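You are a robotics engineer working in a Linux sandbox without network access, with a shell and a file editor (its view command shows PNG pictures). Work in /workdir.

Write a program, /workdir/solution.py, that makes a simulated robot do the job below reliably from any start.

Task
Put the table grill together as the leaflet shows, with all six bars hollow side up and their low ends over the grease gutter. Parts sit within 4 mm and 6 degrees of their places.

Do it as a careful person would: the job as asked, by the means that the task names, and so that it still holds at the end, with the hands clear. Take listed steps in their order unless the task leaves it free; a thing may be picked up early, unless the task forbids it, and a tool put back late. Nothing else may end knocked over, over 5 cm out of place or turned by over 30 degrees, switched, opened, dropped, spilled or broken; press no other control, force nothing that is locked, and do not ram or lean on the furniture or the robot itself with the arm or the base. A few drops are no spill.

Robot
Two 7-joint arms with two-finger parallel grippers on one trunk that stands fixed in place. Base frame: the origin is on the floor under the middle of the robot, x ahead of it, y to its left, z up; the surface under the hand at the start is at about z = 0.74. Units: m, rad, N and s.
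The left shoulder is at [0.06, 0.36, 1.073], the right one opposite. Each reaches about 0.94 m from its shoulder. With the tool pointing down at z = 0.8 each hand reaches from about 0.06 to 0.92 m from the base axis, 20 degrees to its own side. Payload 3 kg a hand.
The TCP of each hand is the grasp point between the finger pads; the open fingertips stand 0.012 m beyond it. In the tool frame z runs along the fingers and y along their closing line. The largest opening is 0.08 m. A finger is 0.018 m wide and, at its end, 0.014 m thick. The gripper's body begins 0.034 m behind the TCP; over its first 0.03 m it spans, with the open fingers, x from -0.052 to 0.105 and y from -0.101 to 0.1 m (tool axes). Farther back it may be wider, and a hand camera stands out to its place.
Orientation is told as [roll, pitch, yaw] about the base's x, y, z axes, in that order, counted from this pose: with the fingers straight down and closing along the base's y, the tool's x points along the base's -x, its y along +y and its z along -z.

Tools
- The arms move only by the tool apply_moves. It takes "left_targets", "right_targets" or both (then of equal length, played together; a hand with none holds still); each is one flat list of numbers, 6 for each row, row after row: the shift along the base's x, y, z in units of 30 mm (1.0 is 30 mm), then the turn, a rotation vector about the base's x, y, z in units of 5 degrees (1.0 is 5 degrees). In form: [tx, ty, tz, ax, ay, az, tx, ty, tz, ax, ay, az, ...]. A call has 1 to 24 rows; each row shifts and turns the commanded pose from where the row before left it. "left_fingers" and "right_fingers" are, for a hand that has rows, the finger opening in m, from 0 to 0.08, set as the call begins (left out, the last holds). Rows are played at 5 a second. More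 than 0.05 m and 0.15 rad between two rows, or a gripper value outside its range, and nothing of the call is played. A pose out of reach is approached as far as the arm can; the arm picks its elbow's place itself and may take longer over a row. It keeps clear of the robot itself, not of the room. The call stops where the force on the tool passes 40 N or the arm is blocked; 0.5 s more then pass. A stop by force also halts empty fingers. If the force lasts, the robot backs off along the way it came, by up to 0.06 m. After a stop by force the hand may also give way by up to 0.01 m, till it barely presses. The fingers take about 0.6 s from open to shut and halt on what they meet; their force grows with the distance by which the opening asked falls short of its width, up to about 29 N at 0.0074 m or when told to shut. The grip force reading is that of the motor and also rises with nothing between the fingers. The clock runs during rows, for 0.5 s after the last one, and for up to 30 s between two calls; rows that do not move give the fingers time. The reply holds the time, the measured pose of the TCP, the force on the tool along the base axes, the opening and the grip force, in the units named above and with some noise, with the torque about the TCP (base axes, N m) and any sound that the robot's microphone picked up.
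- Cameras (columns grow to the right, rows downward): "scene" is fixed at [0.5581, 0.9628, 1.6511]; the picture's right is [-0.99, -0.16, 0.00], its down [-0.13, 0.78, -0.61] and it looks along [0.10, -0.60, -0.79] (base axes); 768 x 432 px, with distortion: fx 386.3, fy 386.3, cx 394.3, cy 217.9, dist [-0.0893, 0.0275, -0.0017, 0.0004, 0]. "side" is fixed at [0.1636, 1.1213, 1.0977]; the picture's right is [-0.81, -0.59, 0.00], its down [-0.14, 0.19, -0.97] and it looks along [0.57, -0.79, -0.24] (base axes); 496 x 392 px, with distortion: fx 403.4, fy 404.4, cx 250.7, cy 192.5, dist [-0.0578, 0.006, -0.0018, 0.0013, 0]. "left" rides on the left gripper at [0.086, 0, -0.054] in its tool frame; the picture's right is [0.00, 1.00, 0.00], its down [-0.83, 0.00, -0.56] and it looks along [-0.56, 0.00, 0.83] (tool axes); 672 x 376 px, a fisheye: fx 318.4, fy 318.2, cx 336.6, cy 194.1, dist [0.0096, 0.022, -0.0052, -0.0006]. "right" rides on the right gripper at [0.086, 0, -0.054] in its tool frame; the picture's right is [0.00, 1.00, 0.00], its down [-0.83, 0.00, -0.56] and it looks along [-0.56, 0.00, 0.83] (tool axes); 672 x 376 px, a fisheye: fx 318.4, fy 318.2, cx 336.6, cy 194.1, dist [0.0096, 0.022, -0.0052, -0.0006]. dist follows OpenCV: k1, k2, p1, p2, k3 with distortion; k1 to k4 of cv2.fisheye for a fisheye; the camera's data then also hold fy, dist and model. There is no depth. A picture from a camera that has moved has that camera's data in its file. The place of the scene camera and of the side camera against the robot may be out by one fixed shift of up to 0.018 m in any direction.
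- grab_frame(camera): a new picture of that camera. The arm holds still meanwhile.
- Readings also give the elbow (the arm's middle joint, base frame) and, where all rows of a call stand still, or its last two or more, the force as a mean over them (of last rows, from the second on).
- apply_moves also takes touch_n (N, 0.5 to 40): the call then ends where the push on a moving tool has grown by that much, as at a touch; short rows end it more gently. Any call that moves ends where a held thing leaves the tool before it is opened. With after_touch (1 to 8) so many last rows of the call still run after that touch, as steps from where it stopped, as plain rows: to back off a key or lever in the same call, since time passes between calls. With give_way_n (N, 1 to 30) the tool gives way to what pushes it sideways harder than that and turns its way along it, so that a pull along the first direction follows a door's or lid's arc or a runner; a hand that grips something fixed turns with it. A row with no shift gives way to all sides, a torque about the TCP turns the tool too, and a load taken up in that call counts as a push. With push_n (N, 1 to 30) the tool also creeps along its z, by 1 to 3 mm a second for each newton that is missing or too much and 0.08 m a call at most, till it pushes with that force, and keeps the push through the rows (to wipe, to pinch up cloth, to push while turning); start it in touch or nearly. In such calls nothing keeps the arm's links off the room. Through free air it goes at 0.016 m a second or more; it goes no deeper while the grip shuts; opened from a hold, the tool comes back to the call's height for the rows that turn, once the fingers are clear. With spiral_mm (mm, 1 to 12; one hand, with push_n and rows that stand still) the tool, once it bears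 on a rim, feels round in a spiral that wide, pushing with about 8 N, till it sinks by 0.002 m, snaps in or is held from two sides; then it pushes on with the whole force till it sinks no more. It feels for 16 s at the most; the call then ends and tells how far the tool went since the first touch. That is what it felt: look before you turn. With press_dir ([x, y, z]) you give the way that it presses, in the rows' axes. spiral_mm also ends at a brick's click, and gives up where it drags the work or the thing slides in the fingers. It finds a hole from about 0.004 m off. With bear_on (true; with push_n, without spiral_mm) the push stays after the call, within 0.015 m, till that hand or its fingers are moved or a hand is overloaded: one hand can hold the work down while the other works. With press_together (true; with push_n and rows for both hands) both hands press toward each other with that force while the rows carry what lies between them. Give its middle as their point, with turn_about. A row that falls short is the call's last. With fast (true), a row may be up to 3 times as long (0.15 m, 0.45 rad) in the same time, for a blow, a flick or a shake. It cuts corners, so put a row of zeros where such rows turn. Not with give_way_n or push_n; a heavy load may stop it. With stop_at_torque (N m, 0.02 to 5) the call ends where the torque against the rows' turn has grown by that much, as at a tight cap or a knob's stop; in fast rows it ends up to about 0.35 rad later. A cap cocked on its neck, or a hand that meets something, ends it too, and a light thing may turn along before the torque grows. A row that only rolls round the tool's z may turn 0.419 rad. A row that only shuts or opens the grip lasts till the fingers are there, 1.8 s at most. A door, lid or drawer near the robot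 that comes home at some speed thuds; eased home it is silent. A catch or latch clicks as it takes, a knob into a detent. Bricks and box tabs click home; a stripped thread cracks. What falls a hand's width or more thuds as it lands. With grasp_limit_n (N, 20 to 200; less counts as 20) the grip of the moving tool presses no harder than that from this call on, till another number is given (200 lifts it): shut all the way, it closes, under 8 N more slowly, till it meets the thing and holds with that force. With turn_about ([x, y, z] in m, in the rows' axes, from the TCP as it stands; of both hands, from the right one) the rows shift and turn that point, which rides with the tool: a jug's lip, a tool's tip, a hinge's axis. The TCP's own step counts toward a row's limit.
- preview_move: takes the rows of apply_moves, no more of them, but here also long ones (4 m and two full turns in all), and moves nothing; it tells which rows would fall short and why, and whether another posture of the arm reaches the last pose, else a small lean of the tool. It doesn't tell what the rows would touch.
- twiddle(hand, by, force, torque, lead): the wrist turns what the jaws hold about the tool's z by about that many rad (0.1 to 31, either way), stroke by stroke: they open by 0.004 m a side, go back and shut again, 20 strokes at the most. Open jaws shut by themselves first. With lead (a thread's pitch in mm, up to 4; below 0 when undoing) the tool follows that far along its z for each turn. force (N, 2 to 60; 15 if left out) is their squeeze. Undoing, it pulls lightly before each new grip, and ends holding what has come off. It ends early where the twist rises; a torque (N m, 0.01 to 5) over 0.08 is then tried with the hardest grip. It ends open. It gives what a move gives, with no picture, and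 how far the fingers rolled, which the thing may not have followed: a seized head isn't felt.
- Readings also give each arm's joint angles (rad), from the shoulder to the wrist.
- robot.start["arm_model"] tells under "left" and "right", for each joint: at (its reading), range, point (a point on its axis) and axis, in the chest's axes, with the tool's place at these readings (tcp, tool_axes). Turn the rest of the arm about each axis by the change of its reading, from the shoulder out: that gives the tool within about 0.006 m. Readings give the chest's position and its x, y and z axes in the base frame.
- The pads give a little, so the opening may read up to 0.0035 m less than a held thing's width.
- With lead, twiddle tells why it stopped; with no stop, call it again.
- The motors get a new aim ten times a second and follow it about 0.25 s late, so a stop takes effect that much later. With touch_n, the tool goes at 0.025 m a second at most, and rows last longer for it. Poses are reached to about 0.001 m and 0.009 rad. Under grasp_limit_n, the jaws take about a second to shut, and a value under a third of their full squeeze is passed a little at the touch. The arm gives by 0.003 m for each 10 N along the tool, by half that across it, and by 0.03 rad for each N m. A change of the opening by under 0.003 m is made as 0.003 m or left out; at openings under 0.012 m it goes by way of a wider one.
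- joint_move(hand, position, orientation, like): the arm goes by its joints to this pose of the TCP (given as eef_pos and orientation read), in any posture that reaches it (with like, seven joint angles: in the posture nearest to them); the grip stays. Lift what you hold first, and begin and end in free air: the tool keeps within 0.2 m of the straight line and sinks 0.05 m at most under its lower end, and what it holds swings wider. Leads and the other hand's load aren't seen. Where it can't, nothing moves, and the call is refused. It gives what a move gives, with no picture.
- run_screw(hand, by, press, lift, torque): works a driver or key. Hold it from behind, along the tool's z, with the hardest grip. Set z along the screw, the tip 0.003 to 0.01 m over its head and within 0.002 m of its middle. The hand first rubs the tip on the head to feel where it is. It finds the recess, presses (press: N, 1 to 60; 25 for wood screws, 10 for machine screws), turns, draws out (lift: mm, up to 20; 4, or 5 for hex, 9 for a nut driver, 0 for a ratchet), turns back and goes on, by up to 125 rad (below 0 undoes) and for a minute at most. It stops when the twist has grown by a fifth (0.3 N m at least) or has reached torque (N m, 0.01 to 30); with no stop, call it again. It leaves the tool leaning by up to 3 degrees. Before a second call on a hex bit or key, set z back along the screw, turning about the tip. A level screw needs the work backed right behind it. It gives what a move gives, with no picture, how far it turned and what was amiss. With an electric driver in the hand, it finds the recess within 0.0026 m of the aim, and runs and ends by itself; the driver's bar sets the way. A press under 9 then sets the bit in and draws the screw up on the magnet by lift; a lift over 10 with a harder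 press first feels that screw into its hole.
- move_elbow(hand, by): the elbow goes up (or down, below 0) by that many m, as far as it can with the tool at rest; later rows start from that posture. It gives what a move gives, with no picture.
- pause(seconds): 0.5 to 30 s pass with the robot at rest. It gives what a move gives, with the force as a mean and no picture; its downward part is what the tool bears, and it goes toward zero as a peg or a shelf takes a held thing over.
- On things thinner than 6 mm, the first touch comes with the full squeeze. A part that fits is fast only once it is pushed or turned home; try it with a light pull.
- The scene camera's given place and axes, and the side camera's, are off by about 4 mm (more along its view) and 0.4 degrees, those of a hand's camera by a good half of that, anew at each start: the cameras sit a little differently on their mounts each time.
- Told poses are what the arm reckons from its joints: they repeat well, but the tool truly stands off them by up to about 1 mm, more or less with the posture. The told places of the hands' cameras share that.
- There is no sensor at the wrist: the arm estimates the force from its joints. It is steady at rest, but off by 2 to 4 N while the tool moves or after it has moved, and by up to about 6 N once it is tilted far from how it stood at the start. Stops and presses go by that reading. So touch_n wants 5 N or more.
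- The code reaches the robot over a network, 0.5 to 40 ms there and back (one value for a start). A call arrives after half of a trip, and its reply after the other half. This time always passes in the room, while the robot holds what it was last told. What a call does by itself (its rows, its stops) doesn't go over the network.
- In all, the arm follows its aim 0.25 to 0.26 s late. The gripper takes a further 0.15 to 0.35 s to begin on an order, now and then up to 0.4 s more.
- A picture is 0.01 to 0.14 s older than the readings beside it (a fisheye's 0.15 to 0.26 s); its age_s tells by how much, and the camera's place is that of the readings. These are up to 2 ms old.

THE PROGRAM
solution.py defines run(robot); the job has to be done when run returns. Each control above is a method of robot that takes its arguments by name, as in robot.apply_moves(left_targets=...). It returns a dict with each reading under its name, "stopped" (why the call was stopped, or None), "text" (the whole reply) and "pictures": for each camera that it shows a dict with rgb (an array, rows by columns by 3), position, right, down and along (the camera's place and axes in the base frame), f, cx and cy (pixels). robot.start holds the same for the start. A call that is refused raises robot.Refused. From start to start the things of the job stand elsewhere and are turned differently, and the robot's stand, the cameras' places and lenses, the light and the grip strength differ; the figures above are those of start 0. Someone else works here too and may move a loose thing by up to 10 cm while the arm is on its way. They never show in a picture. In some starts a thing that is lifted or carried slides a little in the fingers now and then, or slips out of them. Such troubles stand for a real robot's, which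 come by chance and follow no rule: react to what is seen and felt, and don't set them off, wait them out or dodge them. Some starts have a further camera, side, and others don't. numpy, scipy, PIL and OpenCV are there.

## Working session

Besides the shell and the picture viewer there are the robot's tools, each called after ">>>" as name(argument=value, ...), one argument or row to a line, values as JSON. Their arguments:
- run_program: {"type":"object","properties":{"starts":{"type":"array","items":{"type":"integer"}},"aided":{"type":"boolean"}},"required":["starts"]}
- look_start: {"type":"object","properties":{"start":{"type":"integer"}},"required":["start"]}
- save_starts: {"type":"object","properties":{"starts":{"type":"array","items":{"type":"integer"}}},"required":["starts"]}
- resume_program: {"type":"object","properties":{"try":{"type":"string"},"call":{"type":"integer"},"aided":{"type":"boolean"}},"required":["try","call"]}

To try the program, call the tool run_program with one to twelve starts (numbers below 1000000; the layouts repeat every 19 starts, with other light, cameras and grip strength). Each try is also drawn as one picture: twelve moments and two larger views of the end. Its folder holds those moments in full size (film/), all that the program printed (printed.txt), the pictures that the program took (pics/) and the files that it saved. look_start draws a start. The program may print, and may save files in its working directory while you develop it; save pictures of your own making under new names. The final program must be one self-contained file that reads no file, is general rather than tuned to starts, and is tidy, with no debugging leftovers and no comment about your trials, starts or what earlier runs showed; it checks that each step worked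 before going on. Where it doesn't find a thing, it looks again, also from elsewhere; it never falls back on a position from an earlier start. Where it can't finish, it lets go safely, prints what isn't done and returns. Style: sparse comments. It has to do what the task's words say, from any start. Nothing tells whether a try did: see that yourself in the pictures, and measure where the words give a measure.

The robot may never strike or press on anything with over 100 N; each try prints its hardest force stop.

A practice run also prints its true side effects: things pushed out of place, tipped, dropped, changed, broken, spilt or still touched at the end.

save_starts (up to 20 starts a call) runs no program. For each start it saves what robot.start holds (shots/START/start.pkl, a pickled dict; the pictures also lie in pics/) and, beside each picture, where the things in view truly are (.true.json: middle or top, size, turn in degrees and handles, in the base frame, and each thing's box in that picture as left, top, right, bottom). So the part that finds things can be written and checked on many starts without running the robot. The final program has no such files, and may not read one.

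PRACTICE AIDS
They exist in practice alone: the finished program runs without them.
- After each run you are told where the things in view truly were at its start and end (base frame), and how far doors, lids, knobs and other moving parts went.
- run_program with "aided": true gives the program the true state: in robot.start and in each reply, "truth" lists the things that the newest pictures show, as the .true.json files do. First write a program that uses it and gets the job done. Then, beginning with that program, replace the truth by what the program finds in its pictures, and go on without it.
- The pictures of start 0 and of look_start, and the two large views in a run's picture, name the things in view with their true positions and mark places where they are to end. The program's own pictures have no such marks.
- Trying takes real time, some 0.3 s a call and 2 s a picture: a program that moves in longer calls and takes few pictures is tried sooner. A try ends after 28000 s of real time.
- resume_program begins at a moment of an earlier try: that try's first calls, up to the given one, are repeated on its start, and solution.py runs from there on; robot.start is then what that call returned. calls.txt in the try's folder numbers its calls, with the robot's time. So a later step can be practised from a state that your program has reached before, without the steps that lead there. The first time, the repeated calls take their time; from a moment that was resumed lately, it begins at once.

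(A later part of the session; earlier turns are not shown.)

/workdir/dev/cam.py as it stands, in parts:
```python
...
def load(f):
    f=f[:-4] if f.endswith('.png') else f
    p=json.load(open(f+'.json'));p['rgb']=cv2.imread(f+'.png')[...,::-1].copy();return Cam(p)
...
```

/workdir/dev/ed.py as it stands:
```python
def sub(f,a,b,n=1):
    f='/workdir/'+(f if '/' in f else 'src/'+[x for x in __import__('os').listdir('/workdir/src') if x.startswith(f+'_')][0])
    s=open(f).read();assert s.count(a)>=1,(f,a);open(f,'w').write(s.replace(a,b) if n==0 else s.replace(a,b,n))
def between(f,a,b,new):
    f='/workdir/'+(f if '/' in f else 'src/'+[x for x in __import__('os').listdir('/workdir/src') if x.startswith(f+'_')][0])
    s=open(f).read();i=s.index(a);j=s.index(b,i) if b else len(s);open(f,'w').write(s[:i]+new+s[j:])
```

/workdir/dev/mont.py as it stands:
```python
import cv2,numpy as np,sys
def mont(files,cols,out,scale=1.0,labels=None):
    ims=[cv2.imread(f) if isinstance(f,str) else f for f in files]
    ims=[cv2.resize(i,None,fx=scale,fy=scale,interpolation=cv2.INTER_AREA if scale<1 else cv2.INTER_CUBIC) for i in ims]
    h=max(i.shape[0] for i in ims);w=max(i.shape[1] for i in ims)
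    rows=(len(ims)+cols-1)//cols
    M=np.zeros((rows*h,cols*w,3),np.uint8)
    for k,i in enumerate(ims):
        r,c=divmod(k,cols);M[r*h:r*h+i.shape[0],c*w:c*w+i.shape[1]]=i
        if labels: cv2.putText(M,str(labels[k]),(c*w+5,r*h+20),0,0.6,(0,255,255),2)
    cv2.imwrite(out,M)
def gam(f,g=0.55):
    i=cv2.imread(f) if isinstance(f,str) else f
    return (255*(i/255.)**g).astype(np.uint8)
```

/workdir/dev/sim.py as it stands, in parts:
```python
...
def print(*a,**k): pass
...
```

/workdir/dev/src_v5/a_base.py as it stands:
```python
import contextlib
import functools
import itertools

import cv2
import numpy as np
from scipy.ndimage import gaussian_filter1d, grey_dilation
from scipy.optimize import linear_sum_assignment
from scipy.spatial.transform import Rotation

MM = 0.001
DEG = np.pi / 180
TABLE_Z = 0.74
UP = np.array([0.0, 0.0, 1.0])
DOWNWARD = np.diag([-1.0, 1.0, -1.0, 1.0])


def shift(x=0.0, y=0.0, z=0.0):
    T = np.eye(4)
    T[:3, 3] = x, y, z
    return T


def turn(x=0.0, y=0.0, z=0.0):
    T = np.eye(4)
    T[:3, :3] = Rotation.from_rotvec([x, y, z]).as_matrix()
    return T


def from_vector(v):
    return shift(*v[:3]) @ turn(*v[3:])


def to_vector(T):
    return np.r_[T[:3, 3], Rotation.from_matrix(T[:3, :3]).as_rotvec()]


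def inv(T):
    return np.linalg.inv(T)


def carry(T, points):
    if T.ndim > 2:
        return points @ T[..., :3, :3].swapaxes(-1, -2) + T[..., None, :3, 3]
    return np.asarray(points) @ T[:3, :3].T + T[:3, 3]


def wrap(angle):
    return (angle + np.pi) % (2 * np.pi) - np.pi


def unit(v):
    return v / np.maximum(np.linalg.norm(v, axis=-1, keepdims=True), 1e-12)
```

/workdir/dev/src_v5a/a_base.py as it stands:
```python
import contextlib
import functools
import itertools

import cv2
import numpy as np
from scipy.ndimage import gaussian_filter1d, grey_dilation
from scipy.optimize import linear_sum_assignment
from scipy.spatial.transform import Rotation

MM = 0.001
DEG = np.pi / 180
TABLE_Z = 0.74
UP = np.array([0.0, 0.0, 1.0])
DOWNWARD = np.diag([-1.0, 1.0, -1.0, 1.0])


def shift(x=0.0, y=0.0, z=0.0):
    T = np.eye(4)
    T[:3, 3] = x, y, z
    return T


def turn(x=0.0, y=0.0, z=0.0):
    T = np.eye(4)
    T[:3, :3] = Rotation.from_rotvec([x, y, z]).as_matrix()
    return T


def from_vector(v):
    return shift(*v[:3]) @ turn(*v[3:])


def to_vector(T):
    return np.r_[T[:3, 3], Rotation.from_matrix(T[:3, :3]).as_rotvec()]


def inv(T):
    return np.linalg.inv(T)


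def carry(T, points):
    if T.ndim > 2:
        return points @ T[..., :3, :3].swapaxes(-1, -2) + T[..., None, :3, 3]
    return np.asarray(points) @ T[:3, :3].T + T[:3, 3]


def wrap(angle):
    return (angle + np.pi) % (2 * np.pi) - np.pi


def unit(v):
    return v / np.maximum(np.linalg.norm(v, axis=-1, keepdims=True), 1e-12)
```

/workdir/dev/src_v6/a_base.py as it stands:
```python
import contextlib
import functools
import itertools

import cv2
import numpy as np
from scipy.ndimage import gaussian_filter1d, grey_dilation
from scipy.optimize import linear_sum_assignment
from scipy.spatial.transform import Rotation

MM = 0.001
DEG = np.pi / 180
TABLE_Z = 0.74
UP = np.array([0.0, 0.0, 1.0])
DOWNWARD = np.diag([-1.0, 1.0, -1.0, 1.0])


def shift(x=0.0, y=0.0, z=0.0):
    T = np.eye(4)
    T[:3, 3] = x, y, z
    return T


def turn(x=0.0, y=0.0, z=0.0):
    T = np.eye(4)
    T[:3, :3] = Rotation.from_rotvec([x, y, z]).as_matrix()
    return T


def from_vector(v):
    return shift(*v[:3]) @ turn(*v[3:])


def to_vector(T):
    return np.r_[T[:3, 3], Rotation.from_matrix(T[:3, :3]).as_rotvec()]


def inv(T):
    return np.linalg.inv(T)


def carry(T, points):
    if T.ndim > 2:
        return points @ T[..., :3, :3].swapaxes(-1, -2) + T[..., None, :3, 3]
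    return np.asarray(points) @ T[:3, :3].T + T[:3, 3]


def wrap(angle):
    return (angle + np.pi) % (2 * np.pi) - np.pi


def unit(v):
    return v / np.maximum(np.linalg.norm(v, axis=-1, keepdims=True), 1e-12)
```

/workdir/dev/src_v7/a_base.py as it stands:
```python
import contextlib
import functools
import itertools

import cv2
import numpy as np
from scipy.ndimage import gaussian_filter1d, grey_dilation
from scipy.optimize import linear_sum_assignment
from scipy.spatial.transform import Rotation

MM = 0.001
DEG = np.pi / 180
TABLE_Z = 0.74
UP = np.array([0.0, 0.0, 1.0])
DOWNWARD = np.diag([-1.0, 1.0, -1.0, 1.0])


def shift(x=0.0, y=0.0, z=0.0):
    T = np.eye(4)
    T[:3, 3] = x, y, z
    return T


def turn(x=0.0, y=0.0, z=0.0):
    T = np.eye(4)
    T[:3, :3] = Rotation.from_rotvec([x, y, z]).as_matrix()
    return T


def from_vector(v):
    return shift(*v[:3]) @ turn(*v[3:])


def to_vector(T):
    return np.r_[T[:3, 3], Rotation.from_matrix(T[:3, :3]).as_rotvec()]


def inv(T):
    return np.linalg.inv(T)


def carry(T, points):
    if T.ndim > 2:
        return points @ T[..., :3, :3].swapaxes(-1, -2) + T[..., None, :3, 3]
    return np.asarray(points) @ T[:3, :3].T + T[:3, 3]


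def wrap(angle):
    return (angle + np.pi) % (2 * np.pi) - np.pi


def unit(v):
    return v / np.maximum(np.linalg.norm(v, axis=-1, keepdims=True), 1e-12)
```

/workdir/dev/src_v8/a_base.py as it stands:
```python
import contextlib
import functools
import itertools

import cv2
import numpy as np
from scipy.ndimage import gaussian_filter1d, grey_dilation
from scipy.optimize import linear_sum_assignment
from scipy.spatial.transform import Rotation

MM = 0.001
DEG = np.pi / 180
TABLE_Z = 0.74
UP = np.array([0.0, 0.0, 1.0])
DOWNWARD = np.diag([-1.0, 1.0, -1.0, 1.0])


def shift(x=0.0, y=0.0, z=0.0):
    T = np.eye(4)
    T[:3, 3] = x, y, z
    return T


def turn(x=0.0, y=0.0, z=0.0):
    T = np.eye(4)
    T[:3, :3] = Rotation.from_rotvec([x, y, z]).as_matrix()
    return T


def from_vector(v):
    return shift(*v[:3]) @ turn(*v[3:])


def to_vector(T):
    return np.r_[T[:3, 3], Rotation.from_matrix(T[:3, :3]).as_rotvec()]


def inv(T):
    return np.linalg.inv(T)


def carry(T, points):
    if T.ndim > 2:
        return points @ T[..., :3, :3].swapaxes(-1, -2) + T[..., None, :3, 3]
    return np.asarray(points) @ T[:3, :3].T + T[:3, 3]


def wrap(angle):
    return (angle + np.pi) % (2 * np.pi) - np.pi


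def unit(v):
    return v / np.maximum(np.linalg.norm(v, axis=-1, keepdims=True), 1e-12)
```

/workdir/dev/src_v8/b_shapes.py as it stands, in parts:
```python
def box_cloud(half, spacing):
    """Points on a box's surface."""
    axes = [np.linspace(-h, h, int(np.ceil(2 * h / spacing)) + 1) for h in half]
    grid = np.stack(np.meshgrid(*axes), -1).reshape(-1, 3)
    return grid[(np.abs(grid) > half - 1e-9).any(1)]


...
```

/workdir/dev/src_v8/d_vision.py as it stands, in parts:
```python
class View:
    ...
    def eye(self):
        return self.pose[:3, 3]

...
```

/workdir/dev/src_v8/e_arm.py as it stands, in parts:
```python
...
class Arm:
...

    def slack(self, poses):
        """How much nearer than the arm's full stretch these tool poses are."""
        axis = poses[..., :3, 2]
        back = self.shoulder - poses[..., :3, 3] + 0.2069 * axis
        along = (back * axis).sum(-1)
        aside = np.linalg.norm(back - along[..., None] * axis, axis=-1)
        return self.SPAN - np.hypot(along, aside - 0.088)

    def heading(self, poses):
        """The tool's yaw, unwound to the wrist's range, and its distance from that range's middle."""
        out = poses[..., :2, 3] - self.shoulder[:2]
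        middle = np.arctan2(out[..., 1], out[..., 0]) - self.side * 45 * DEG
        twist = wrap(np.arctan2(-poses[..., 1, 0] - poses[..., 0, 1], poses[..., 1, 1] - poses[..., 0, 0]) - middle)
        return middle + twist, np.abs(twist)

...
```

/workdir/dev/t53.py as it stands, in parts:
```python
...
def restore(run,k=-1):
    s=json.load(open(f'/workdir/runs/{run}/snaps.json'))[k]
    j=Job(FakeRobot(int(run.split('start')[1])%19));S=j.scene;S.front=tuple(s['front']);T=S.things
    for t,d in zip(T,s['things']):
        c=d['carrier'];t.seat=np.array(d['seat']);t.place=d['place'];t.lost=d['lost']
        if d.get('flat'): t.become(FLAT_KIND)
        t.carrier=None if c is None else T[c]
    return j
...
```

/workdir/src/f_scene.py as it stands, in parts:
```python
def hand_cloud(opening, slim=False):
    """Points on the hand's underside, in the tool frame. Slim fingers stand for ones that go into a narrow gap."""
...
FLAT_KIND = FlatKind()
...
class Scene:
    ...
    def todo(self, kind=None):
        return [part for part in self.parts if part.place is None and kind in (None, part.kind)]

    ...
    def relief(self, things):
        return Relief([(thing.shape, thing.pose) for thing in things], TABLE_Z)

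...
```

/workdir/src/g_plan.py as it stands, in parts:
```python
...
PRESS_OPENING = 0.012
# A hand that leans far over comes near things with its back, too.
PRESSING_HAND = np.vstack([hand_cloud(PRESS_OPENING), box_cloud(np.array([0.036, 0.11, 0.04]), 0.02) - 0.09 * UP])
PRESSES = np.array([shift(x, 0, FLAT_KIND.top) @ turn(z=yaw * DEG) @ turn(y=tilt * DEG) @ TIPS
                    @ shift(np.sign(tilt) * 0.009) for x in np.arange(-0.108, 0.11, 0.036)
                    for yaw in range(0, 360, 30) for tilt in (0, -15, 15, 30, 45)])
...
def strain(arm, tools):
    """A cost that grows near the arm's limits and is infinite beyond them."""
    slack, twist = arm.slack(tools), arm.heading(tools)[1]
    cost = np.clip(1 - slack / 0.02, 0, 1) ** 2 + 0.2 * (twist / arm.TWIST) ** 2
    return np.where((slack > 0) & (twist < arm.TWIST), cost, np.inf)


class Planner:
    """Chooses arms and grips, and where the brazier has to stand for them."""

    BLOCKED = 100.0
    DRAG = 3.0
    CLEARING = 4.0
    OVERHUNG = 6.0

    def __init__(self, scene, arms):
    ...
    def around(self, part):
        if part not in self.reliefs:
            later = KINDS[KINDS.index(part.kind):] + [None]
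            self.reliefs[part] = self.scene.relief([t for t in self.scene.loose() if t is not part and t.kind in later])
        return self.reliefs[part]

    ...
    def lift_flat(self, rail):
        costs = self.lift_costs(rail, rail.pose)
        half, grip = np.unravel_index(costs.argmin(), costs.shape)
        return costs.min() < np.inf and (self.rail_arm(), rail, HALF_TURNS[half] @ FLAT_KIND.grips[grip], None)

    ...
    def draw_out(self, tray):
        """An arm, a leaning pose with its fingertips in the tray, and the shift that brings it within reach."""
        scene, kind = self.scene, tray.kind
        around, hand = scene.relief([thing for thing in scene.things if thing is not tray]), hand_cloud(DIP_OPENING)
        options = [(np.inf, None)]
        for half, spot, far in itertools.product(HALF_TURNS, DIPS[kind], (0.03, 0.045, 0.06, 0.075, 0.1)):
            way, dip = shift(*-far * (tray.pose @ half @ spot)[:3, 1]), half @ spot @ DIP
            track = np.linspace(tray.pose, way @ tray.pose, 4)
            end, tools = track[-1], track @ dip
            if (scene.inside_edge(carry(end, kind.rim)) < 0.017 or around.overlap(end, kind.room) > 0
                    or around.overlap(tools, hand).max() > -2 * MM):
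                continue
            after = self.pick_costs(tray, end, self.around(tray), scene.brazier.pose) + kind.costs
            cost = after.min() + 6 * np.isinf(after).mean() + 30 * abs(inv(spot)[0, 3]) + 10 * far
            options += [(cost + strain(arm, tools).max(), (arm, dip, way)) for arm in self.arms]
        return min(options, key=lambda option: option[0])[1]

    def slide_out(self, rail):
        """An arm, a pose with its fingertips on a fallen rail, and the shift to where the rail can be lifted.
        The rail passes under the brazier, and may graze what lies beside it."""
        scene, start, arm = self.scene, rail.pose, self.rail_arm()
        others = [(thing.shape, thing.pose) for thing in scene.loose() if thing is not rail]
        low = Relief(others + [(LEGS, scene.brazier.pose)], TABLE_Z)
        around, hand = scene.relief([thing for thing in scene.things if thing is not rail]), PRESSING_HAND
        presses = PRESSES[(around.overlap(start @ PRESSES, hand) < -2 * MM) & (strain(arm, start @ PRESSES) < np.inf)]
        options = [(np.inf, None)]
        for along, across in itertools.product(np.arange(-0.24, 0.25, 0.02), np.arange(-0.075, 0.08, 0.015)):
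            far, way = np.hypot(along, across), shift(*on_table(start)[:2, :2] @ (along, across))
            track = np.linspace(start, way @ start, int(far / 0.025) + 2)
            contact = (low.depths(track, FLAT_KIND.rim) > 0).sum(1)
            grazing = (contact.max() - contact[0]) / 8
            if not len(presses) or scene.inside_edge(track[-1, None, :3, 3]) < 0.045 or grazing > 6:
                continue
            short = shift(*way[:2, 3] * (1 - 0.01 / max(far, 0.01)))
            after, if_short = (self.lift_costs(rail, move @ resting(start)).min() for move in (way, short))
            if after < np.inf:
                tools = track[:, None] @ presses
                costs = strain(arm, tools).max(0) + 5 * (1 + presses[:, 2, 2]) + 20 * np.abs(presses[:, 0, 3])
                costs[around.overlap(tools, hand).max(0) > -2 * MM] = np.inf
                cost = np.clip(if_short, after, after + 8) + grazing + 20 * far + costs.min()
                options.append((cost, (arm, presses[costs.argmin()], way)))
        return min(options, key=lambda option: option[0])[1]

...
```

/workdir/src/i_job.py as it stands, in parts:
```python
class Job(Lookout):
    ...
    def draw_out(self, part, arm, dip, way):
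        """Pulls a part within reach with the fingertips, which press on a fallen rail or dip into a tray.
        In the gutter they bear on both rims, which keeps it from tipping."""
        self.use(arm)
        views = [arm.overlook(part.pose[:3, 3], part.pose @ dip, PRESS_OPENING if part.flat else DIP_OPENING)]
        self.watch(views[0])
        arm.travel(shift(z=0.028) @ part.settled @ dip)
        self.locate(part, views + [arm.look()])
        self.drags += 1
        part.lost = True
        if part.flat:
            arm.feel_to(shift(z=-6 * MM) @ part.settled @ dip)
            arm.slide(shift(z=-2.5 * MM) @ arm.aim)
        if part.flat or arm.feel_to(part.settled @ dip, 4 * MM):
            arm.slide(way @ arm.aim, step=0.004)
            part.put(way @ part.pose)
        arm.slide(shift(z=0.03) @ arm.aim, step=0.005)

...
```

>>> run_program(
  starts=[168,169,170,181,185,187,189,200],
  aided=true,
)

```text
start 168: the program ran to its end; ended at 592 s after 235 calls; force stops 0; side effects: none; picture: runs/092_start168/film.png
truly, at the start (base frame, m): table brazier middle [0.809, 0.235, 0.789], turned -87.0 degrees; coal pan middle [0.776, 0.673, 0.754], turned -128.0 degrees; grease gutter middle [0.628, 0.2, 0.75], turned 113.0 degrees; notched rail middle [0.756, 0.506, 0.771], turned -6.0 degrees; notched rail middle [0.751, 0.456, 0.771], turned -6.0 degrees; grill bar middle [0.694, 0.019, 0.769], turned -90.0 degrees; grill bar middle [0.694, -0.021, 0.769], turned -90.0 degrees; grill bar middle [0.694, -0.061, 0.769], turned -90.0 degrees; grill bar middle [0.694, -0.101, 0.769], turned -90.0 degrees; grill bar middle [0.694, -0.141, 0.769], turned -90.0 degrees; grill bar middle [0.694, -0.181, 0.769], turned -90.0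 degrees; notched block middle [0.694, -0.081, 0.754], turned -90.0 degrees; slotted block middle [0.754, 0.481, 0.752], turned -96.0 degrees
truly, at the end (base frame, m): table brazier middle [0.613, 0.255, 0.789], turned -88.0 degrees; coal pan middle [0.63, 0.255, 0.778], turned -88.0 degrees; grease gutter middle [0.597, 0.569, 0.75], turned 90.0 degrees; notched rail middle [0.57, 0.253, 0.823], turned -88.0 degrees; notched rail middle [0.755, 0.399, 0.743], turned -4.0 degrees; grill bar middle [0.694, 0.019, 0.769], turned -90.0 degrees; grill bar middle [0.694, -0.021, 0.769], turned -90.0 degrees; grill bar middle [0.694, -0.061, 0.769], turned -90.0 degrees; grill bar middle [0.694, -0.101, 0.769], turned -90.0 degrees; grill bar middle [0.694, -0.141, 0.769], turned -90.0 degrees; grill bar middle [0.694, -0.181, 0.769], turned -90.0 degrees
dropped 1 h51 y15
Trying again: the rail has left the fingers.
found flat z1 None [0, 90]
found flat z0 None [0, 90]
found flat z-0 None [0, 90]
found flat z-0 None [0, 90]
found flat z-0 None [0, 90]
found flat z0 None [0, 90]
found flat z-0 None [0, 90]
Stopping: no arm can take a rail to its place.
GRADE coal 1x 1.4 rail 2x 177.6 gutt 1x 329.6 bar 6x 361.9
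Not in place: 1 x rail, 1 x gutter, 6 x bar
real 707 cpu 139

start 169: the program ran to its end; ended at 425 s after 187 calls; force stops 0; side effects: none; picture: runs/092_start169/film.png
truly, at the start (base frame, m): table brazier middle [0.769, 0.052, 0.789], turned -92.0 degrees; coal pan middle [0.765, 0.523, 0.754], turned 100.0 degrees; grease gutter middle [0.581, 0.12, 0.75], turned 95.0 degrees; notched rail middle [0.803, 0.313, 0.771], turned 3.0 degrees; notched rail middle [0.805, 0.263, 0.771], turned 3.0 degrees; grill bar middle [0.758, -0.184, 0.769], turned -98.0 degrees; grill bar middle [0.753, -0.224, 0.769], turned -98.0 degrees; grill bar middle [0.747, -0.263, 0.769], turned -98.0 degrees; grill bar middle [0.742, -0.303, 0.769], turned -98.0 degrees; grill bar middle [0.737, -0.343, 0.769], turned -98.0 degrees; grill bar middle [0.731, -0.382, 0.769], turned -98.0 degrees; notched block middle [0.745, -0.283, 0.754], turned -98.0 degrees; slotted block middle [0.804, 0.288, 0.752], turned -87.0 degrees
truly, at the end (base frame, m): table brazier middle [0.673, 0.03, 0.789], turned -92.0 degrees; coal pan middle [0.691, 0.03, 0.778], turned 88.0 degrees; grease gutter middle [0.61, 0.309, 0.75], turned 90.0 degrees; notched rail middle [0.8, 0.279, 0.767], turned 2.0 degrees; notched rail middle [0.805, 0.261, 0.771], turned 2.0 degrees; grill bar middle [0.758, -0.184, 0.769], turned -98.0 degrees; grill bar middle [0.753, -0.224, 0.769], turned -98.0 degrees; grill bar middle [0.747, -0.263, 0.769], turned -98.0 degrees; grill bar middle [0.742, -0.303, 0.769], turned -98.0 degrees; grill bar middle [0.737, -0.343, 0.769], turned -98.0 degrees; grill bar middle [0.731, -0.382, 0.769], turned -98.0 degrees
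dropped 2 h57 y-9
Trying again: the rail has left the fingers.
Stopping: the rail could not be found.
GRADE coal 1x 0.8 rail 2x 264.4 gutt 1x 282.6 bar 6x 335.6
Not in place: 2 x rail, 1 x gutter, 6 x bar
real 531 cpu 99

start 170: the program ran to its end; ended at 424 s after 178 calls; force stops 0; side effects: none; picture: runs/092_start170/film.png
truly, at the start (base frame, m): table brazier middle [0.813, 0.073, 0.789], turned -102.0 degrees; coal pan middle [0.852, 0.469, 0.754], turned 21.0 degrees; grease gutter middle [0.639, 0.054, 0.75], turned 83.0 degrees; notched rail middle [0.74, 0.34, 0.771], turned 0.0 degrees; notched rail middle [0.74, 0.29, 0.771], turned 0.0 degrees; grill bar middle [0.806, -0.187, 0.769], turned -116.0 degrees; grill bar middle [0.789, -0.223, 0.769], turned -116.0 degrees; grill bar middle [0.771, -0.259, 0.769], turned -116.0 degrees; grill bar middle [0.753, -0.295, 0.769], turned -116.0 degrees; grill bar middle [0.736, -0.331, 0.769], turned -116.0 degrees; grill bar middle [0.718, -0.366, 0.769], turned -116.0 degrees; notched block middle [0.762, -0.277, 0.754], turned -116.0 degrees
truly, at the end (base frame, m): table brazier middle [0.676, 0.042, 0.789], turned -101.0 degrees; coal pan middle [0.694, 0.039, 0.778], turned 79.0 degrees; grease gutter middle [0.592, -0.247, 0.75], turned 90.0 degrees; notched rail middle [0.753, 0.027, 0.831], turned -101.0 degrees; notched rail middle [0.635, 0.05, 0.823], turned -101.0 degrees; grill bar middle [0.806, -0.187, 0.769], turned -116.0 degrees; grill bar middle [0.789, -0.223, 0.769], turned -116.0 degrees; grill bar middle [0.771, -0.259, 0.769], turned -116.0 degrees; grill bar middle [0.753, -0.295, 0.769], turned -116.0 degrees; grill bar middle [0.736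, -0.331, 0.769], turned -116.0 degrees; grill bar middle [0.718, -0.366, 0.769], turned -116.0 degrees
dropped 2 h58 y22
Trying again: the rail has left the fingers.
found flat z0 None [90, 0]
found flat z-0 None [90, 0]
Stopping: enough.
GRADE coal 1x 0.8 rail 2x 0.5 gutt 1x 310.2 bar 6x 332.3
Not in place: 1 x gutter, 6 x bar
real 572 cpu 73

start 181: the program ran to its end; ended at 486 s after 215 calls; force stops 0; side effects: none; picture: runs/092_start181/film.png
truly, at the start (base frame, m): table brazier middle [0.823, 0.221, 0.789], turned 80.0 degrees; coal pan middle [0.765, 0.692, 0.754], turned 153.0 degrees; grease gutter middle [0.646, 0.213, 0.75], turned -92.0 degrees; notched rail middle [0.751, 0.51, 0.771], turned 3.0 degrees; notched rail middle [0.753, 0.46, 0.771], turned 3.0 degrees; grill bar middle [0.791, -0.05, 0.769], turned -120.0 degrees; grill bar middle [0.771, -0.084, 0.769], turned -120.0 degrees; grill bar middle [0.751, -0.119, 0.769], turned -120.0 degrees; grill bar middle [0.731, -0.154, 0.769], turned -120.0 degrees; grill bar middle [0.711, -0.188, 0.769], turned -120.0 degrees; grill bar middle [0.691, -0.223, 0.769], turned -120.0 degrees; notched block middle [0.741, -0.136, 0.754], turned -120.0 degrees
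truly, at the end (base frame, m): table brazier middle [0.705, 0.206, 0.789], turned 81.0 degrees; coal pan middle [0.687, 0.208, 0.778], turned -99.0 degrees; grease gutter middle [0.609, 0.647, 0.75], turned -90.0 degrees; notched rail middle [0.746, 0.2, 0.823], turned -99.0 degrees; notched rail middle [0.628, 0.219, 0.831], turned -99.0 degrees; grill bar middle [0.791, -0.05, 0.769], turned -120.0 degrees; grill bar middle [0.771, -0.084, 0.769], turned -120.0 degrees; grill bar middle [0.751, -0.119, 0.769], turned -120.0 degrees; grill bar middle [0.731, -0.154, 0.769], turned -120.0 degrees; grill bar middle [0.711, -0.188, 0.769], turned -120.0 degrees; grill bar middle [0.691, -0.223, 0.769], turned -120.0 degrees
dropped 1 h39 y11
Trying again: the rail has left the fingers.
found flat z24 None [0, 90]
Trying again: the rail is no longer where it was.
found flat z23 None [0, 90]
Stopping: enough.
GRADE coal 1x 1.0 rail 2x 0.8 gutt 1x 490.4 bar 6x 349.6
Not in place: 1 x gutter, 6 x bar
real 643 cpu 98

start 185: the program ran to its end; ended at 249 s after 115 calls; force stops 0; side effects: none; picture: runs/092_start185/film.png
truly, at the start (base frame, m): table brazier middle [0.743, 0.167, 0.789], turned -95.0 degrees; coal pan middle [0.788, 0.637, 0.754], turned 116.0 degrees; grease gutter middle [0.569, 0.191, 0.75], turned -93.0 degrees; notched rail middle [0.69, 0.423, 0.771], turned 2.0 degrees; notched rail middle [0.691, 0.373, 0.771], turned 2.0 degrees; grill bar middle [0.701, -0.059, 0.769], turned -112.0 degrees; grill bar middle [0.687, -0.096, 0.769], turned -112.0 degrees; grill bar middle [0.672, -0.133, 0.769], turned -112.0 degrees; grill bar middle [0.657, -0.171, 0.769], turned -112.0 degrees; grill bar middle [0.642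, -0.208, 0.769], turned -112.0 degrees; grill bar middle [0.628, -0.245, 0.769], turned -112.0 degrees; slotted block middle [0.691, 0.398, 0.752], turned -88.0 degrees; notched block middle [0.664, -0.152, 0.754], turned -112.0 degrees
truly, at the end (base frame, m): table brazier middle [0.743, 0.167, 0.789], turned -95.0 degrees; coal pan middle [0.761, 0.166, 0.778], turned 85.0 degrees; grease gutter middle [0.569, 0.191, 0.75], turned -93.0 degrees; notched rail middle [0.702, 0.171, 0.823], turned -95.0 degrees; notched rail middle [0.821, 0.16, 0.831], turned -95.0 degrees; grill bar middle [0.701, -0.059, 0.769], turned -112.0 degrees; grill bar middle [0.687, -0.096, 0.769], turned -112.0 degrees; grill bar middle [0.672, -0.133, 0.769], turned -112.0 degrees; grill bar middle [0.657, -0.171, 0.769], turned -112.0 degrees; grill bar middle [0.642, -0.208, 0.769], turned -112.0 degrees; grill bar middle [0.628, -0.245, 0.769], turned -112.0 degrees; slotted block middle [0.69, 0.398, 0.752], turned -88.0 degrees
dropped 1 h58 y20
Trying again: the rail has left the fingers.
found gap 18 z11 None [0, 0]
Stopping: enough.
GRADE coal 1x 0.8 rail 2x 0.9 gutt 1x 110.4 bar 6x 349.6
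Not in place: 1 x gutter, 6 x bar
real 336 cpu 44

start 187: the program ran to its end; ended at 316 s after 149 calls; force stops 0; side effects: none; picture: runs/092_start187/film.png
truly, at the start (base frame, m): table brazier middle [0.809, 0.235, 0.789], turned -87.0 degrees; coal pan middle [0.776, 0.673, 0.754], turned -128.0 degrees; grease gutter middle [0.628, 0.2, 0.75], turned 113.0 degrees; notched rail middle [0.756, 0.506, 0.771], turned -6.0 degrees; notched rail middle [0.751, 0.456, 0.771], turned -6.0 degrees; grill bar middle [0.694, 0.019, 0.769], turned -90.0 degrees; grill bar middle [0.694, -0.021, 0.769], turned -90.0 degrees; grill bar middle [0.694, -0.061, 0.769], turned -90.0 degrees; grill bar middle [0.694, -0.101, 0.769], turned -90.0 degrees; grill bar middle [0.694, -0.141, 0.769], turned -90.0 degrees; grill bar middle [0.694, -0.181, 0.769], turned -90.0 degrees; notched block middle [0.694, -0.081, 0.754], turned -90.0 degrees; slotted block middle [0.754, 0.481, 0.752], turned -96.0 degrees
truly, at the end (base frame, m): table brazier middle [0.611, 0.254, 0.789], turned -87.0 degrees; coal pan middle [0.629, 0.255, 0.778], turned -87.0 degrees; grease gutter middle [0.568, -0.063, 0.75], turned 90.0 degrees; notched rail middle [0.569, 0.252, 0.823], turned -87.0 degrees; notched rail middle [0.69, 0.258, 0.831], turned -87.0 degrees; grill bar middle [0.694, 0.019, 0.769], turned -90.0 degrees; grill bar middle [0.694, -0.021, 0.769], turned -90.0 degrees; grill bar middle [0.694, -0.061, 0.769], turned -90.0 degrees; grill bar middle [0.694, -0.101, 0.769], turned -90.0 degrees; grill bar middle [0.694, -0.141, 0.769], turned -90.0 degrees; grill bar middle [0.694, -0.181, 0.769], turned -90.0 degrees
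dropped 1 h109 y14
Trying again: the rail has left the fingers.
found gap 51 z11 None [0, 47]
Stopping: enough.
GRADE coal 1x 0.6 rail 2x 1.1 gutt 1x 320.5 bar 6x 361.3
Not in place: 1 x gutter, 6 x bar
real 430 cpu 49

start 189: the program ran to its end; ended at 316 s after 147 calls; force stops 0; side effects: none; picture: runs/092_start189/film.png
truly, at the start (base frame, m): table brazier middle [0.813, 0.073, 0.789], turned -102.0 degrees; coal pan middle [0.852, 0.469, 0.754], turned 21.0 degrees; grease gutter middle [0.639, 0.054, 0.75], turned 83.0 degrees; notched rail middle [0.74, 0.34, 0.771], turned 0.0 degrees; notched rail middle [0.74, 0.29, 0.771], turned 0.0 degrees; grill bar middle [0.806, -0.187, 0.769], turned -116.0 degrees; grill bar middle [0.789, -0.223, 0.769], turned -116.0 degrees; grill bar middle [0.771, -0.259, 0.769], turned -116.0 degrees; grill bar middle [0.753, -0.295, 0.769], turned -116.0 degrees; grill bar middle [0.736, -0.331, 0.769], turned -116.0 degrees; grill bar middle [0.718, -0.366, 0.769], turned -116.0 degrees; notched block middle [0.762, -0.277, 0.754], turned -116.0 degrees; slotted block middle [0.74, 0.315, 0.752], turned -90.0 degrees
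truly, at the end (base frame, m): table brazier middle [0.674, 0.039, 0.789], turned -101.0 degrees; coal pan middle [0.691, 0.037, 0.778], turned 79.0 degrees; grease gutter middle [0.577, -0.217, 0.75], turned 90.0 degrees; notched rail middle [0.751, 0.025, 0.831], turned -101.0 degrees; notched rail middle [0.633, 0.047, 0.823], turned -101.0 degrees; grill bar middle [0.806, -0.187, 0.769], turned -116.0 degrees; grill bar middle [0.789, -0.223, 0.769], turned -116.0 degrees; grill bar middle [0.771, -0.259, 0.769], turned -116.0 degrees; grill bar middle [0.753, -0.295, 0.769], turned -116.0 degrees; grill bar middle [0.736, -0.331, 0.769], turned -116.0 degrees; grill bar middle [0.718, -0.366, 0.769], turned -116.0 degrees
dropped 2 h58 y-18
Trying again: the rail has left the fingers.
found gap 18 z13 None [0, 0]
Stopping: enough.
GRADE coal 1x 1.7 rail 2x 1.1 gutt 1x 278.2 bar 6x 329.7
Not in place: 1 x gutter, 6 x bar
real 421 cpu 52

start 200: the program ran to its end; ended at 677 s after 284 calls; force stops 1, the hardest at 40 N; side effects: none; picture: runs/092_start200/film.png
truly, at the start (base frame, m): table brazier middle [0.823, 0.221, 0.789], turned 80.0 degrees; coal pan middle [0.765, 0.692, 0.754], turned 153.0 degrees; grease gutter middle [0.646, 0.213, 0.75], turned -92.0 degrees; notched rail middle [0.751, 0.51, 0.771], turned 3.0 degrees; notched rail middle [0.753, 0.46, 0.771], turned 3.0 degrees; grill bar middle [0.791, -0.05, 0.769], turned -120.0 degrees; grill bar middle [0.771, -0.084, 0.769], turned -120.0 degrees; grill bar middle [0.751, -0.119, 0.769], turned -120.0 degrees; grill bar middle [0.731, -0.154, 0.769], turned -120.0 degrees; grill bar middle [0.711, -0.188, 0.769], turned -120.0 degrees; grill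 bar middle [0.691, -0.223, 0.769], turned -120.0 degrees; notched block middle [0.741, -0.136, 0.754], turned -120.0 degrees
truly, at the end (base frame, m): table brazier middle [0.704, 0.206, 0.789], turned 81.0 degrees; coal pan middle [0.683, 0.209, 0.778], turned -101.0 degrees; grease gutter middle [0.621, 0.646, 0.75], turned -90.0 degrees; notched rail middle [0.627, 0.219, 0.831], turned -99.0 degrees; notched rail middle [0.701, 0.232, 0.821], turned 104.0 degrees; grill bar middle [0.791, -0.05, 0.769], turned -120.0 degrees; grill bar middle [0.771, -0.084, 0.769], turned -120.0 degrees; grill bar middle [0.751, -0.119, 0.769], turned -120.0 degrees; grill bar middle [0.731, -0.154, 0.769], turned -120.0 degrees; grill bar middle [0.711, -0.188, 0.769], turned -120.0 degrees; grill bar middle [0.691, -0.223, 0.769], turned -120.0 degrees
Trying again: the left arm was stopped on its way.
Trying again: the gutter has left the fingers.
Trying again: the left arm was stopped on its way.
Trying again: the coal pan has left the fingers.
dropped 1 h96 y7
Trying again: the rail has left the fingers.
found flat z5 None [0, 106]
found flat z4 None [0, 104]
found flat z1 None [0, 90]
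Trying again: the left arm was stopped on its way.
Trying again: the rail has left the fingers.
Stopping: the rail could not be found.
GRADE coal 1x 3.3 rail 2x 55.2 gutt 1x 485.1 bar 6x 349.7
Not in place: 1 x rail, 1 x gutter, 6 x bar
real 825 cpu 159
```

```bash
cd /workdir/dev; grep -A7 '^draw_out' ../runs/092_start168/trace.txt | grep -v 'fit \|^--' | cut -c1-125 | head -24; python3 - <<'P'
import json,numpy as np,glob
from mont import *
S=json.load(open('../runs/092_start168/snaps.json'));last=None
for s in S:
    t=[t for t in s['things'] if t['flat'] and not t['lost']]
    if t:
        T=np.array(t[0]['seat']);r=(T[:2,3].round(3).tolist(),round(np.degrees(np.arctan2(T[1,0],T[0,0]))))
        if r!=last: print(s['call'],r)
        last=r
p=sorted(glob.glob('../runs/092_start168/pics/*_left.png'));q=sorted(glob.glob('../runs/092_start169/pics/*_left.png'))
mont([p[-7],p[-2],q[22],q[23]],2,'m1.png')
P
```

```text
draw_out rail left [37.8 -0.  20.9] [173.9  -0.   46.6] [117.6 -38.4   0. ] [0. 0. 0.] call 121 t 359 cpu 48 q [-0.1  0.8  0.
       play 123 left ok None miss [ 0.2 -1.5 -0.7] [ 0.2  0.2 -0.1] F [ 0.  -0.8 -0.2] w 11.9
       play 126 left ok 7.0 miss [ 0.1 -1.1  0.5] [-0.1  0.1  0. ] F [ 1.2 -0.1 -0.8] w 11.9
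draw_out rail left [-4.8 -2.8 19.9] [168.8  45.2 -22.2] [ 17.8 -31.4   0. ] [0. 0. 0.] call 140 t 420 cpu 62 q [-0.   0.8 -0.
       play 142 left ok None miss [ 0.2  0.5 -0.6] [ 0.   0.2 -0.1] F [0.5 1.2 0.6] w 11.9
       play 145 left ok 7.0 miss [0.3 0.8 0.3] [-0.2  0.  -0.2] F [ 1.4 -0.2 -0.3] w 11.9
       stopped 147 stopped in row 5 (left hand): the force on the tool changed by as much as was asked; the commanded pose no
draw_out rail left [37.6  0.9 20.9] [-161.1  -43.2  -43.2] [ 98.7 -21.9   0. ] [0. 0. 0.] call 158 t 477 cpu 76 q [-0.   0.8 
       play 160 left ok None miss [-0.5 -0.   1.1] [ 0.2  0.2 -0.3] F [-0.2  0.4 -0.1] w 12.2
       play 163 left ok 7.0 miss [-0.1  0.1  0.6] [-0.2  0.1 -0.1] F [ 0.5 -0.9  0.8] w 12.2
       stopped 165 stopped in row 5 (left hand): the arm was blocked (forearm on something outside); the commanded pose is no
draw_out rail left [37.6  0.9 20.9] [-161.1  -43.2  -43.2] [ 98.7 -21.9   0. ] [0. 0. 0.] call 176 t 531 cpu 92 q [-0.   0.8 
       play 178 left ok None miss [0.1 0.2 1.7] [-0.1 -0.1  0.2] F [-0.4  0.8 -0.3] w 11.9
       play 181 left ok 7.0 miss [-0.   0.1  1. ] [ 0.2  0.  -0. ] F [ 1.4 -1.7  0. ] w 11.9
       stopped 183 stopped in row 5 (left hand): the arm was blocked (forearm on something outside); the commanded pose is no
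draw_out rail left [37.6  0.9 20.9] [-161.1  -43.2  -43.2] [ 98.7 -22.    0. ] [0. 0. 0.] call 194 t 589 cpu 108 q [ 0.   0.8
       play 196 left ok None miss [-0.5  0.2  1.5] [ 0.2  0.1 -0.3] F [0.7 0.2 0.9] w 11.6
       play 199 left ok 7.0 miss [0.3 0.3 0.5] [-0.1  0.3 -0.3] F [-0.9 -2.  -0.2] w 11.6
       stopped 201 stopped in row 5 (left hand): the arm was blocked (forearm on something outside); the commanded pose is no
draw_out rail left [37.6  0.9 20.9] [-161.1  -43.2  -43.2] [ 98.7 -22.1   0. ] [0. 0. 0.] call 213 t 649 cpu 125 q [-0.   0.8
       play 215 left ok None miss [ 0.1 -0.3 -1.1] [0.1 0.  0.1] F [2.2 0.3 0.6] w 12.2
       play 218 left ok 7.0 miss [ 1.1  0.  -0.5] [-0.1 -0.4 -0.1] F [3.1 1.3 1.7] w 12.2
       stopped 220 stopped in row 5 (left hand): the arm was blocked (forearm on something outside); the commanded pose is no
121 ([0.751, 0.404], -4)
140 ([0.75, 0.404], -4)
158 ([0.756, 0.396], -4)
176 ([0.756, 0.397], -4)
```

View /workdir/dev/m1.png

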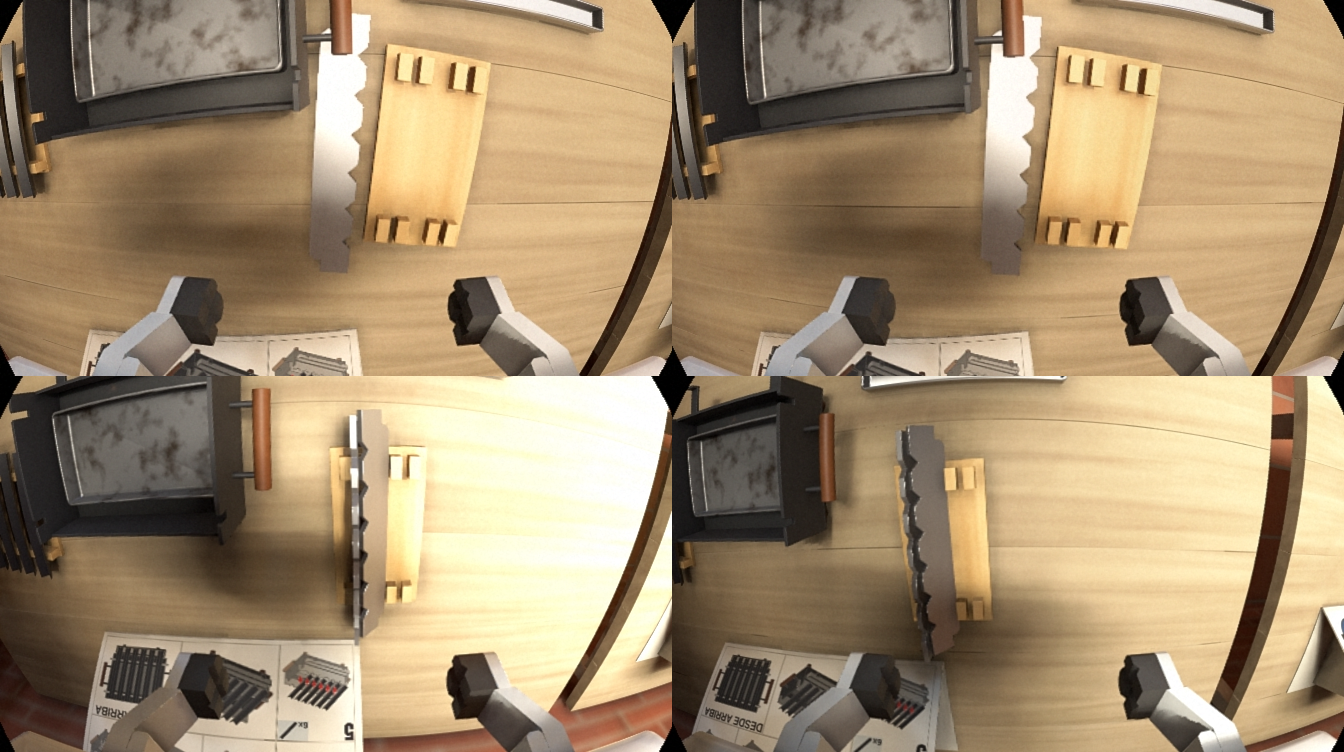

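```bash
cd /workdir/runs; grep -l 'was blocked' 0[5-9]*/trace.txt | tr '\n' ' '; echo; grep -A22 '^draw_out' 092_start168/trace.txt | grep -v 'fit \|^--' | cut -c1-175 | sed -n '1,22p'; grep -h 'was blocked' 0[5-9]*/trace.txt | cut -c19-100 | sed 's/.*blocked//' | sort | uniq -c
```

```text
091_start168/trace.txt 092_start168/trace.txt 
draw_out rail left [37.8 -0.  20.9] [173.9  -0.   46.6] [117.6 -38.4   0. ] [0. 0. 0.] call 121 t 359 cpu 48 q [-0.1  0.8  0.   1.2 -0.   1.5 -0. ] [ 0.  -0.4 -0.5  2.5 -0.2  
       play 123 left ok None miss [ 0.2 -1.5 -0.7] [ 0.2  0.2 -0.1] F [ 0.  -0.8 -0.2] w 11.9
       play 126 left ok 7.0 miss [ 0.1 -1.1  0.5] [-0.1  0.1  0. ] F [ 1.2 -0.1 -0.8] w 11.9
       stopped 128 stopped in row 3 (left hand): the arm was blocked; the commanded pose is now the measured one
       play 128 left STOP 7.0 miss [ 10.9  -0.5 -16.2] [ 0.   0.4 -0.1] F [ 0.5  0.7 -0.6] w 11.9
       stopped 129 stopped in row 2 (left hand): the arm was blocked (forearm on something outside); the commanded pose is now the measured one
       play 129 left STOP 7.0 miss [ 14.8  -2.4 -14.5] [ 0.2  1.  -0.1] F [-0.1 -0.1 -0.9] w 11.9
       play 130 left ok None miss [ 3.   0.1 -2.4] [ 0.1  0.2 -0. ] F [ 0.4  0.4 -0.9] w 11.9
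find rail call 133 t 386 cpu 49 q [-0.3  1.2  0.4  1.1 -0.6  0.4 -2.9] [ 0.  -0.4 -0.5  2.5 -0.2  1.1 -0.3]
       play 135 left ok None miss [1.  0.7 0.4] [-0.  -0.2  0.1] F [ 1.1 -0.5 -0.1] w 79.9
       play 137 left ok None miss [ 0.4  0.  -0.1] [-0.  -0.2  0.2] F [ 1.1 -1.8 -0.7] w 79.9
draw_out rail left [-4.8 -2.8 19.9] [168.8  45.2 -22.2] [ 17.8 -31.4   0. ] [0. 0. 0.] call 140 t 420 cpu 62 q [-0.   0.8 -0.   1.2  0.   1.5 -0.1] [ 0.  -0.4 -0.5  2.5 -0.2  
       play 142 left ok None miss [ 0.2  0.5 -0.6] [ 0.   0.2 -0.1] F [0.5 1.2 0.6] w 11.9
       play 145 left ok 7.0 miss [0.3 0.8 0.3] [-0.2  0.  -0.2] F [ 1.4 -0.2 -0.3] w 11.9
       stopped 147 stopped in row 5 (left hand): the force on the tool changed by as much as was asked; the commanded pose now lies on the row's line, as far along as the tool
       play 147 left STOP 7.0 miss [-1.6  0.7 -5.8] [-0.2  0.   0. ] F [2.8 1.7 0.3] w 11.9
       stopped 148 stopped in row 2 (left hand): the force on the tool changed by as much as was asked; the commanded pose now lies on the row's line, as far along as the tool
       play 148 left STOP 7.0 miss [-1.8  0.7 -5.9] [-0.2  0.   0. ] F [ 2.1  1.6 -0.4] w 11.9
       play 149 left ok None miss [-0.4  0.1 -2.4] [ 0.1  0.  -0.1] F [-0.8  1.2  6.2] w 12.2
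       play 150 left ok None miss [ 1.3 -0.5 -2. ] [ 0.   0.1 -0.1] F [ 2.9 -0.3  5.4] w 12.2
find rail call 151 t 446 cpu 62 q [-0.3  1.   0.4  1.2 -0.3  1.2 -2.6] [ 0.  -0.4 -0.5  2.5 -0.2  1.1 -0.3]
       play 153 left ok None miss [0.2 0.3 2.7] [ 0.1 -0.1  0. ] F [ 2.4  0.1 -0.4] w 79.9
     15  (forearm on something outside);
      2 ; the commanded pose is now the 
```

```bash
cd /workdir/dev; sed -n '/^def unit/,/^$/p;/^def carry/,/^$/p' ../src/a_base.py; python3 - <<'P'
from ed import *
between('e','    def slack(self, poses):','    def heading(','''    def wrist(self, poses):
        """Where the forearm ends, beside the tool's axis on the shoulder's side."""
        axis = poses[..., :3, 2]
        behind = poses[..., :3, 3] - 0.2069 * axis
        return behind + 0.088 * unit(np.cross(axis, np.cross(self.shoulder - behind, axis)))

    def slack(self, poses):
        """How much nearer than the arm's full stretch these tool poses are."""
        return self.SPAN - np.linalg.norm(self.wrist(poses) - self.shoulder, axis=-1)

''')
between('g','# A hand that leans far over','PRESSES =','''PRESSING_HAND = np.vstack([hand_cloud(PRESS_OPENING), box_cloud(np.array([0.036, 0.11, 0.04]), 0.02) - 0.09 * UP])
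WRIST = box_cloud(np.full(3, 0.06), 0.015)
''')
sub('g','''class Planner:''','''def pressing(arm, tools, around):
    """The strain of pressing with the fingertips. A hand that leans far over has its back and wrist to mind, too."""
    wrists = arm.wrist(tools)[..., None, :] + WRIST
    overlap = np.maximum(around.overlap(tools, PRESSING_HAND), around.overlap(np.eye(4), wrists))
    return np.where(overlap < -2 * MM, strain(arm, tools), np.inf)


class Planner:''')
between('g','''        around, hand = scene.relief([thing for thing in scene.things if thing is not rail])''','        options = [(np.inf, None)]\n        for along','''        around = scene.relief([thing for thing in scene.things if thing is not rail])
        presses = PRESSES[pressing(arm, start @ PRESSES, around) < np.inf]
''')
between('g','                tools = track[:, None] @ presses','                cost = np.clip(if_short','''                costs = pressing(arm, track[:, None] @ presses, around).max(0)
                costs += 5 * (1 + presses[:, 2, 2]) + 20 * np.abs(presses[:, 0, 3])
''')
sub('i','shift(z=-2.5 * MM) @ arm.aim','shift(z=-4 * MM) @ arm.aim')
P
cat > t54.py <<'P'
from t53 import *
for run,k in (('090_start166',-1),('089_start152',-1),('092_start168',-1),('092_start168',121),('091_start168',141),('090_start162',0),('090_start163',0),('092_start170',0),('092_start200',0)):
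    sn=json.load(open(f'/workdir/runs/{run}/snaps.json'))
    if k>=0: k=[i for i,s in enumerate(sn) if s['call']>=k and any(t['flat'] and not t['lost'] and t['carrier'] is None for t in s['things'])][0]
    j=restore(run,k);S=j.scene;rail=S.todo(FLAT_KIND)[0];P=Planner(S,j.arms);t=time.time()
    r=P.slide_out(rail);print(run,bool(P.lift_flat(rail)),r and (r[1][:3,3].round(3),r[1][:3,2].round(2),r[2][:2,3].round(3)),round(time.time()-t,1))
P
OMP_NUM_THREADS=1 python3 t54.py
```

```text
def carry(T, points):
    if T.ndim > 2:
        return points @ T[..., :3, :3].swapaxes(-1, -2) + T[..., None, :3, 3]
    return np.asarray(points) @ T[:3, :3].T + T[:3, 3]

def unit(v):
    return v / np.maximum(np.linalg.norm(v, axis=-1, keepdims=True), 1e-12)

090_start166 False (array([0.069, 0.005, 0.02 ]), array([-0.13,  0.22, -0.97]), array([-0.12 ,  0.013])) 0.3
089_start152 False (array([-0.072,  0.   ,  0.018]), array([ 0.,  0., -1.]), array([-0.139, -0.015])) 0.7
092_start168 False (array([ 0.042, -0.   ,  0.02 ]), array([ 0.26, -0.  , -0.97]), array([ 0.097, -0.052])) 1.7
092_start168 False (array([-0.003, -0.005,  0.02 ]), array([-0.13, -0.22, -0.97]), array([ 0.018, -0.031])) 1.4
091_start168 False (array([-0.003, -0.005,  0.02 ]), array([-0.13, -0.22, -0.97]), array([ 0.037, -0.033])) 0.9
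090_start162 False (array([-0.   ,  0.   ,  0.018]), array([ 0.,  0., -1.]), array([0.017, 0.032])) 5.8
090_start163 False (array([-0.   ,  0.   ,  0.018]), array([ 0.,  0., -1.]), array([0.006, 0.045])) 10.4
092_start170 False (array([-0.   ,  0.   ,  0.018]), array([ 0.,  0., -1.]), array([-0.  ,  0.03])) 6.3
092_start200 False (array([-0.   ,  0.006,  0.02 ]), array([ 0.  ,  0.26, -0.97]), array([-0.14 , -0.006])) 0.9
```

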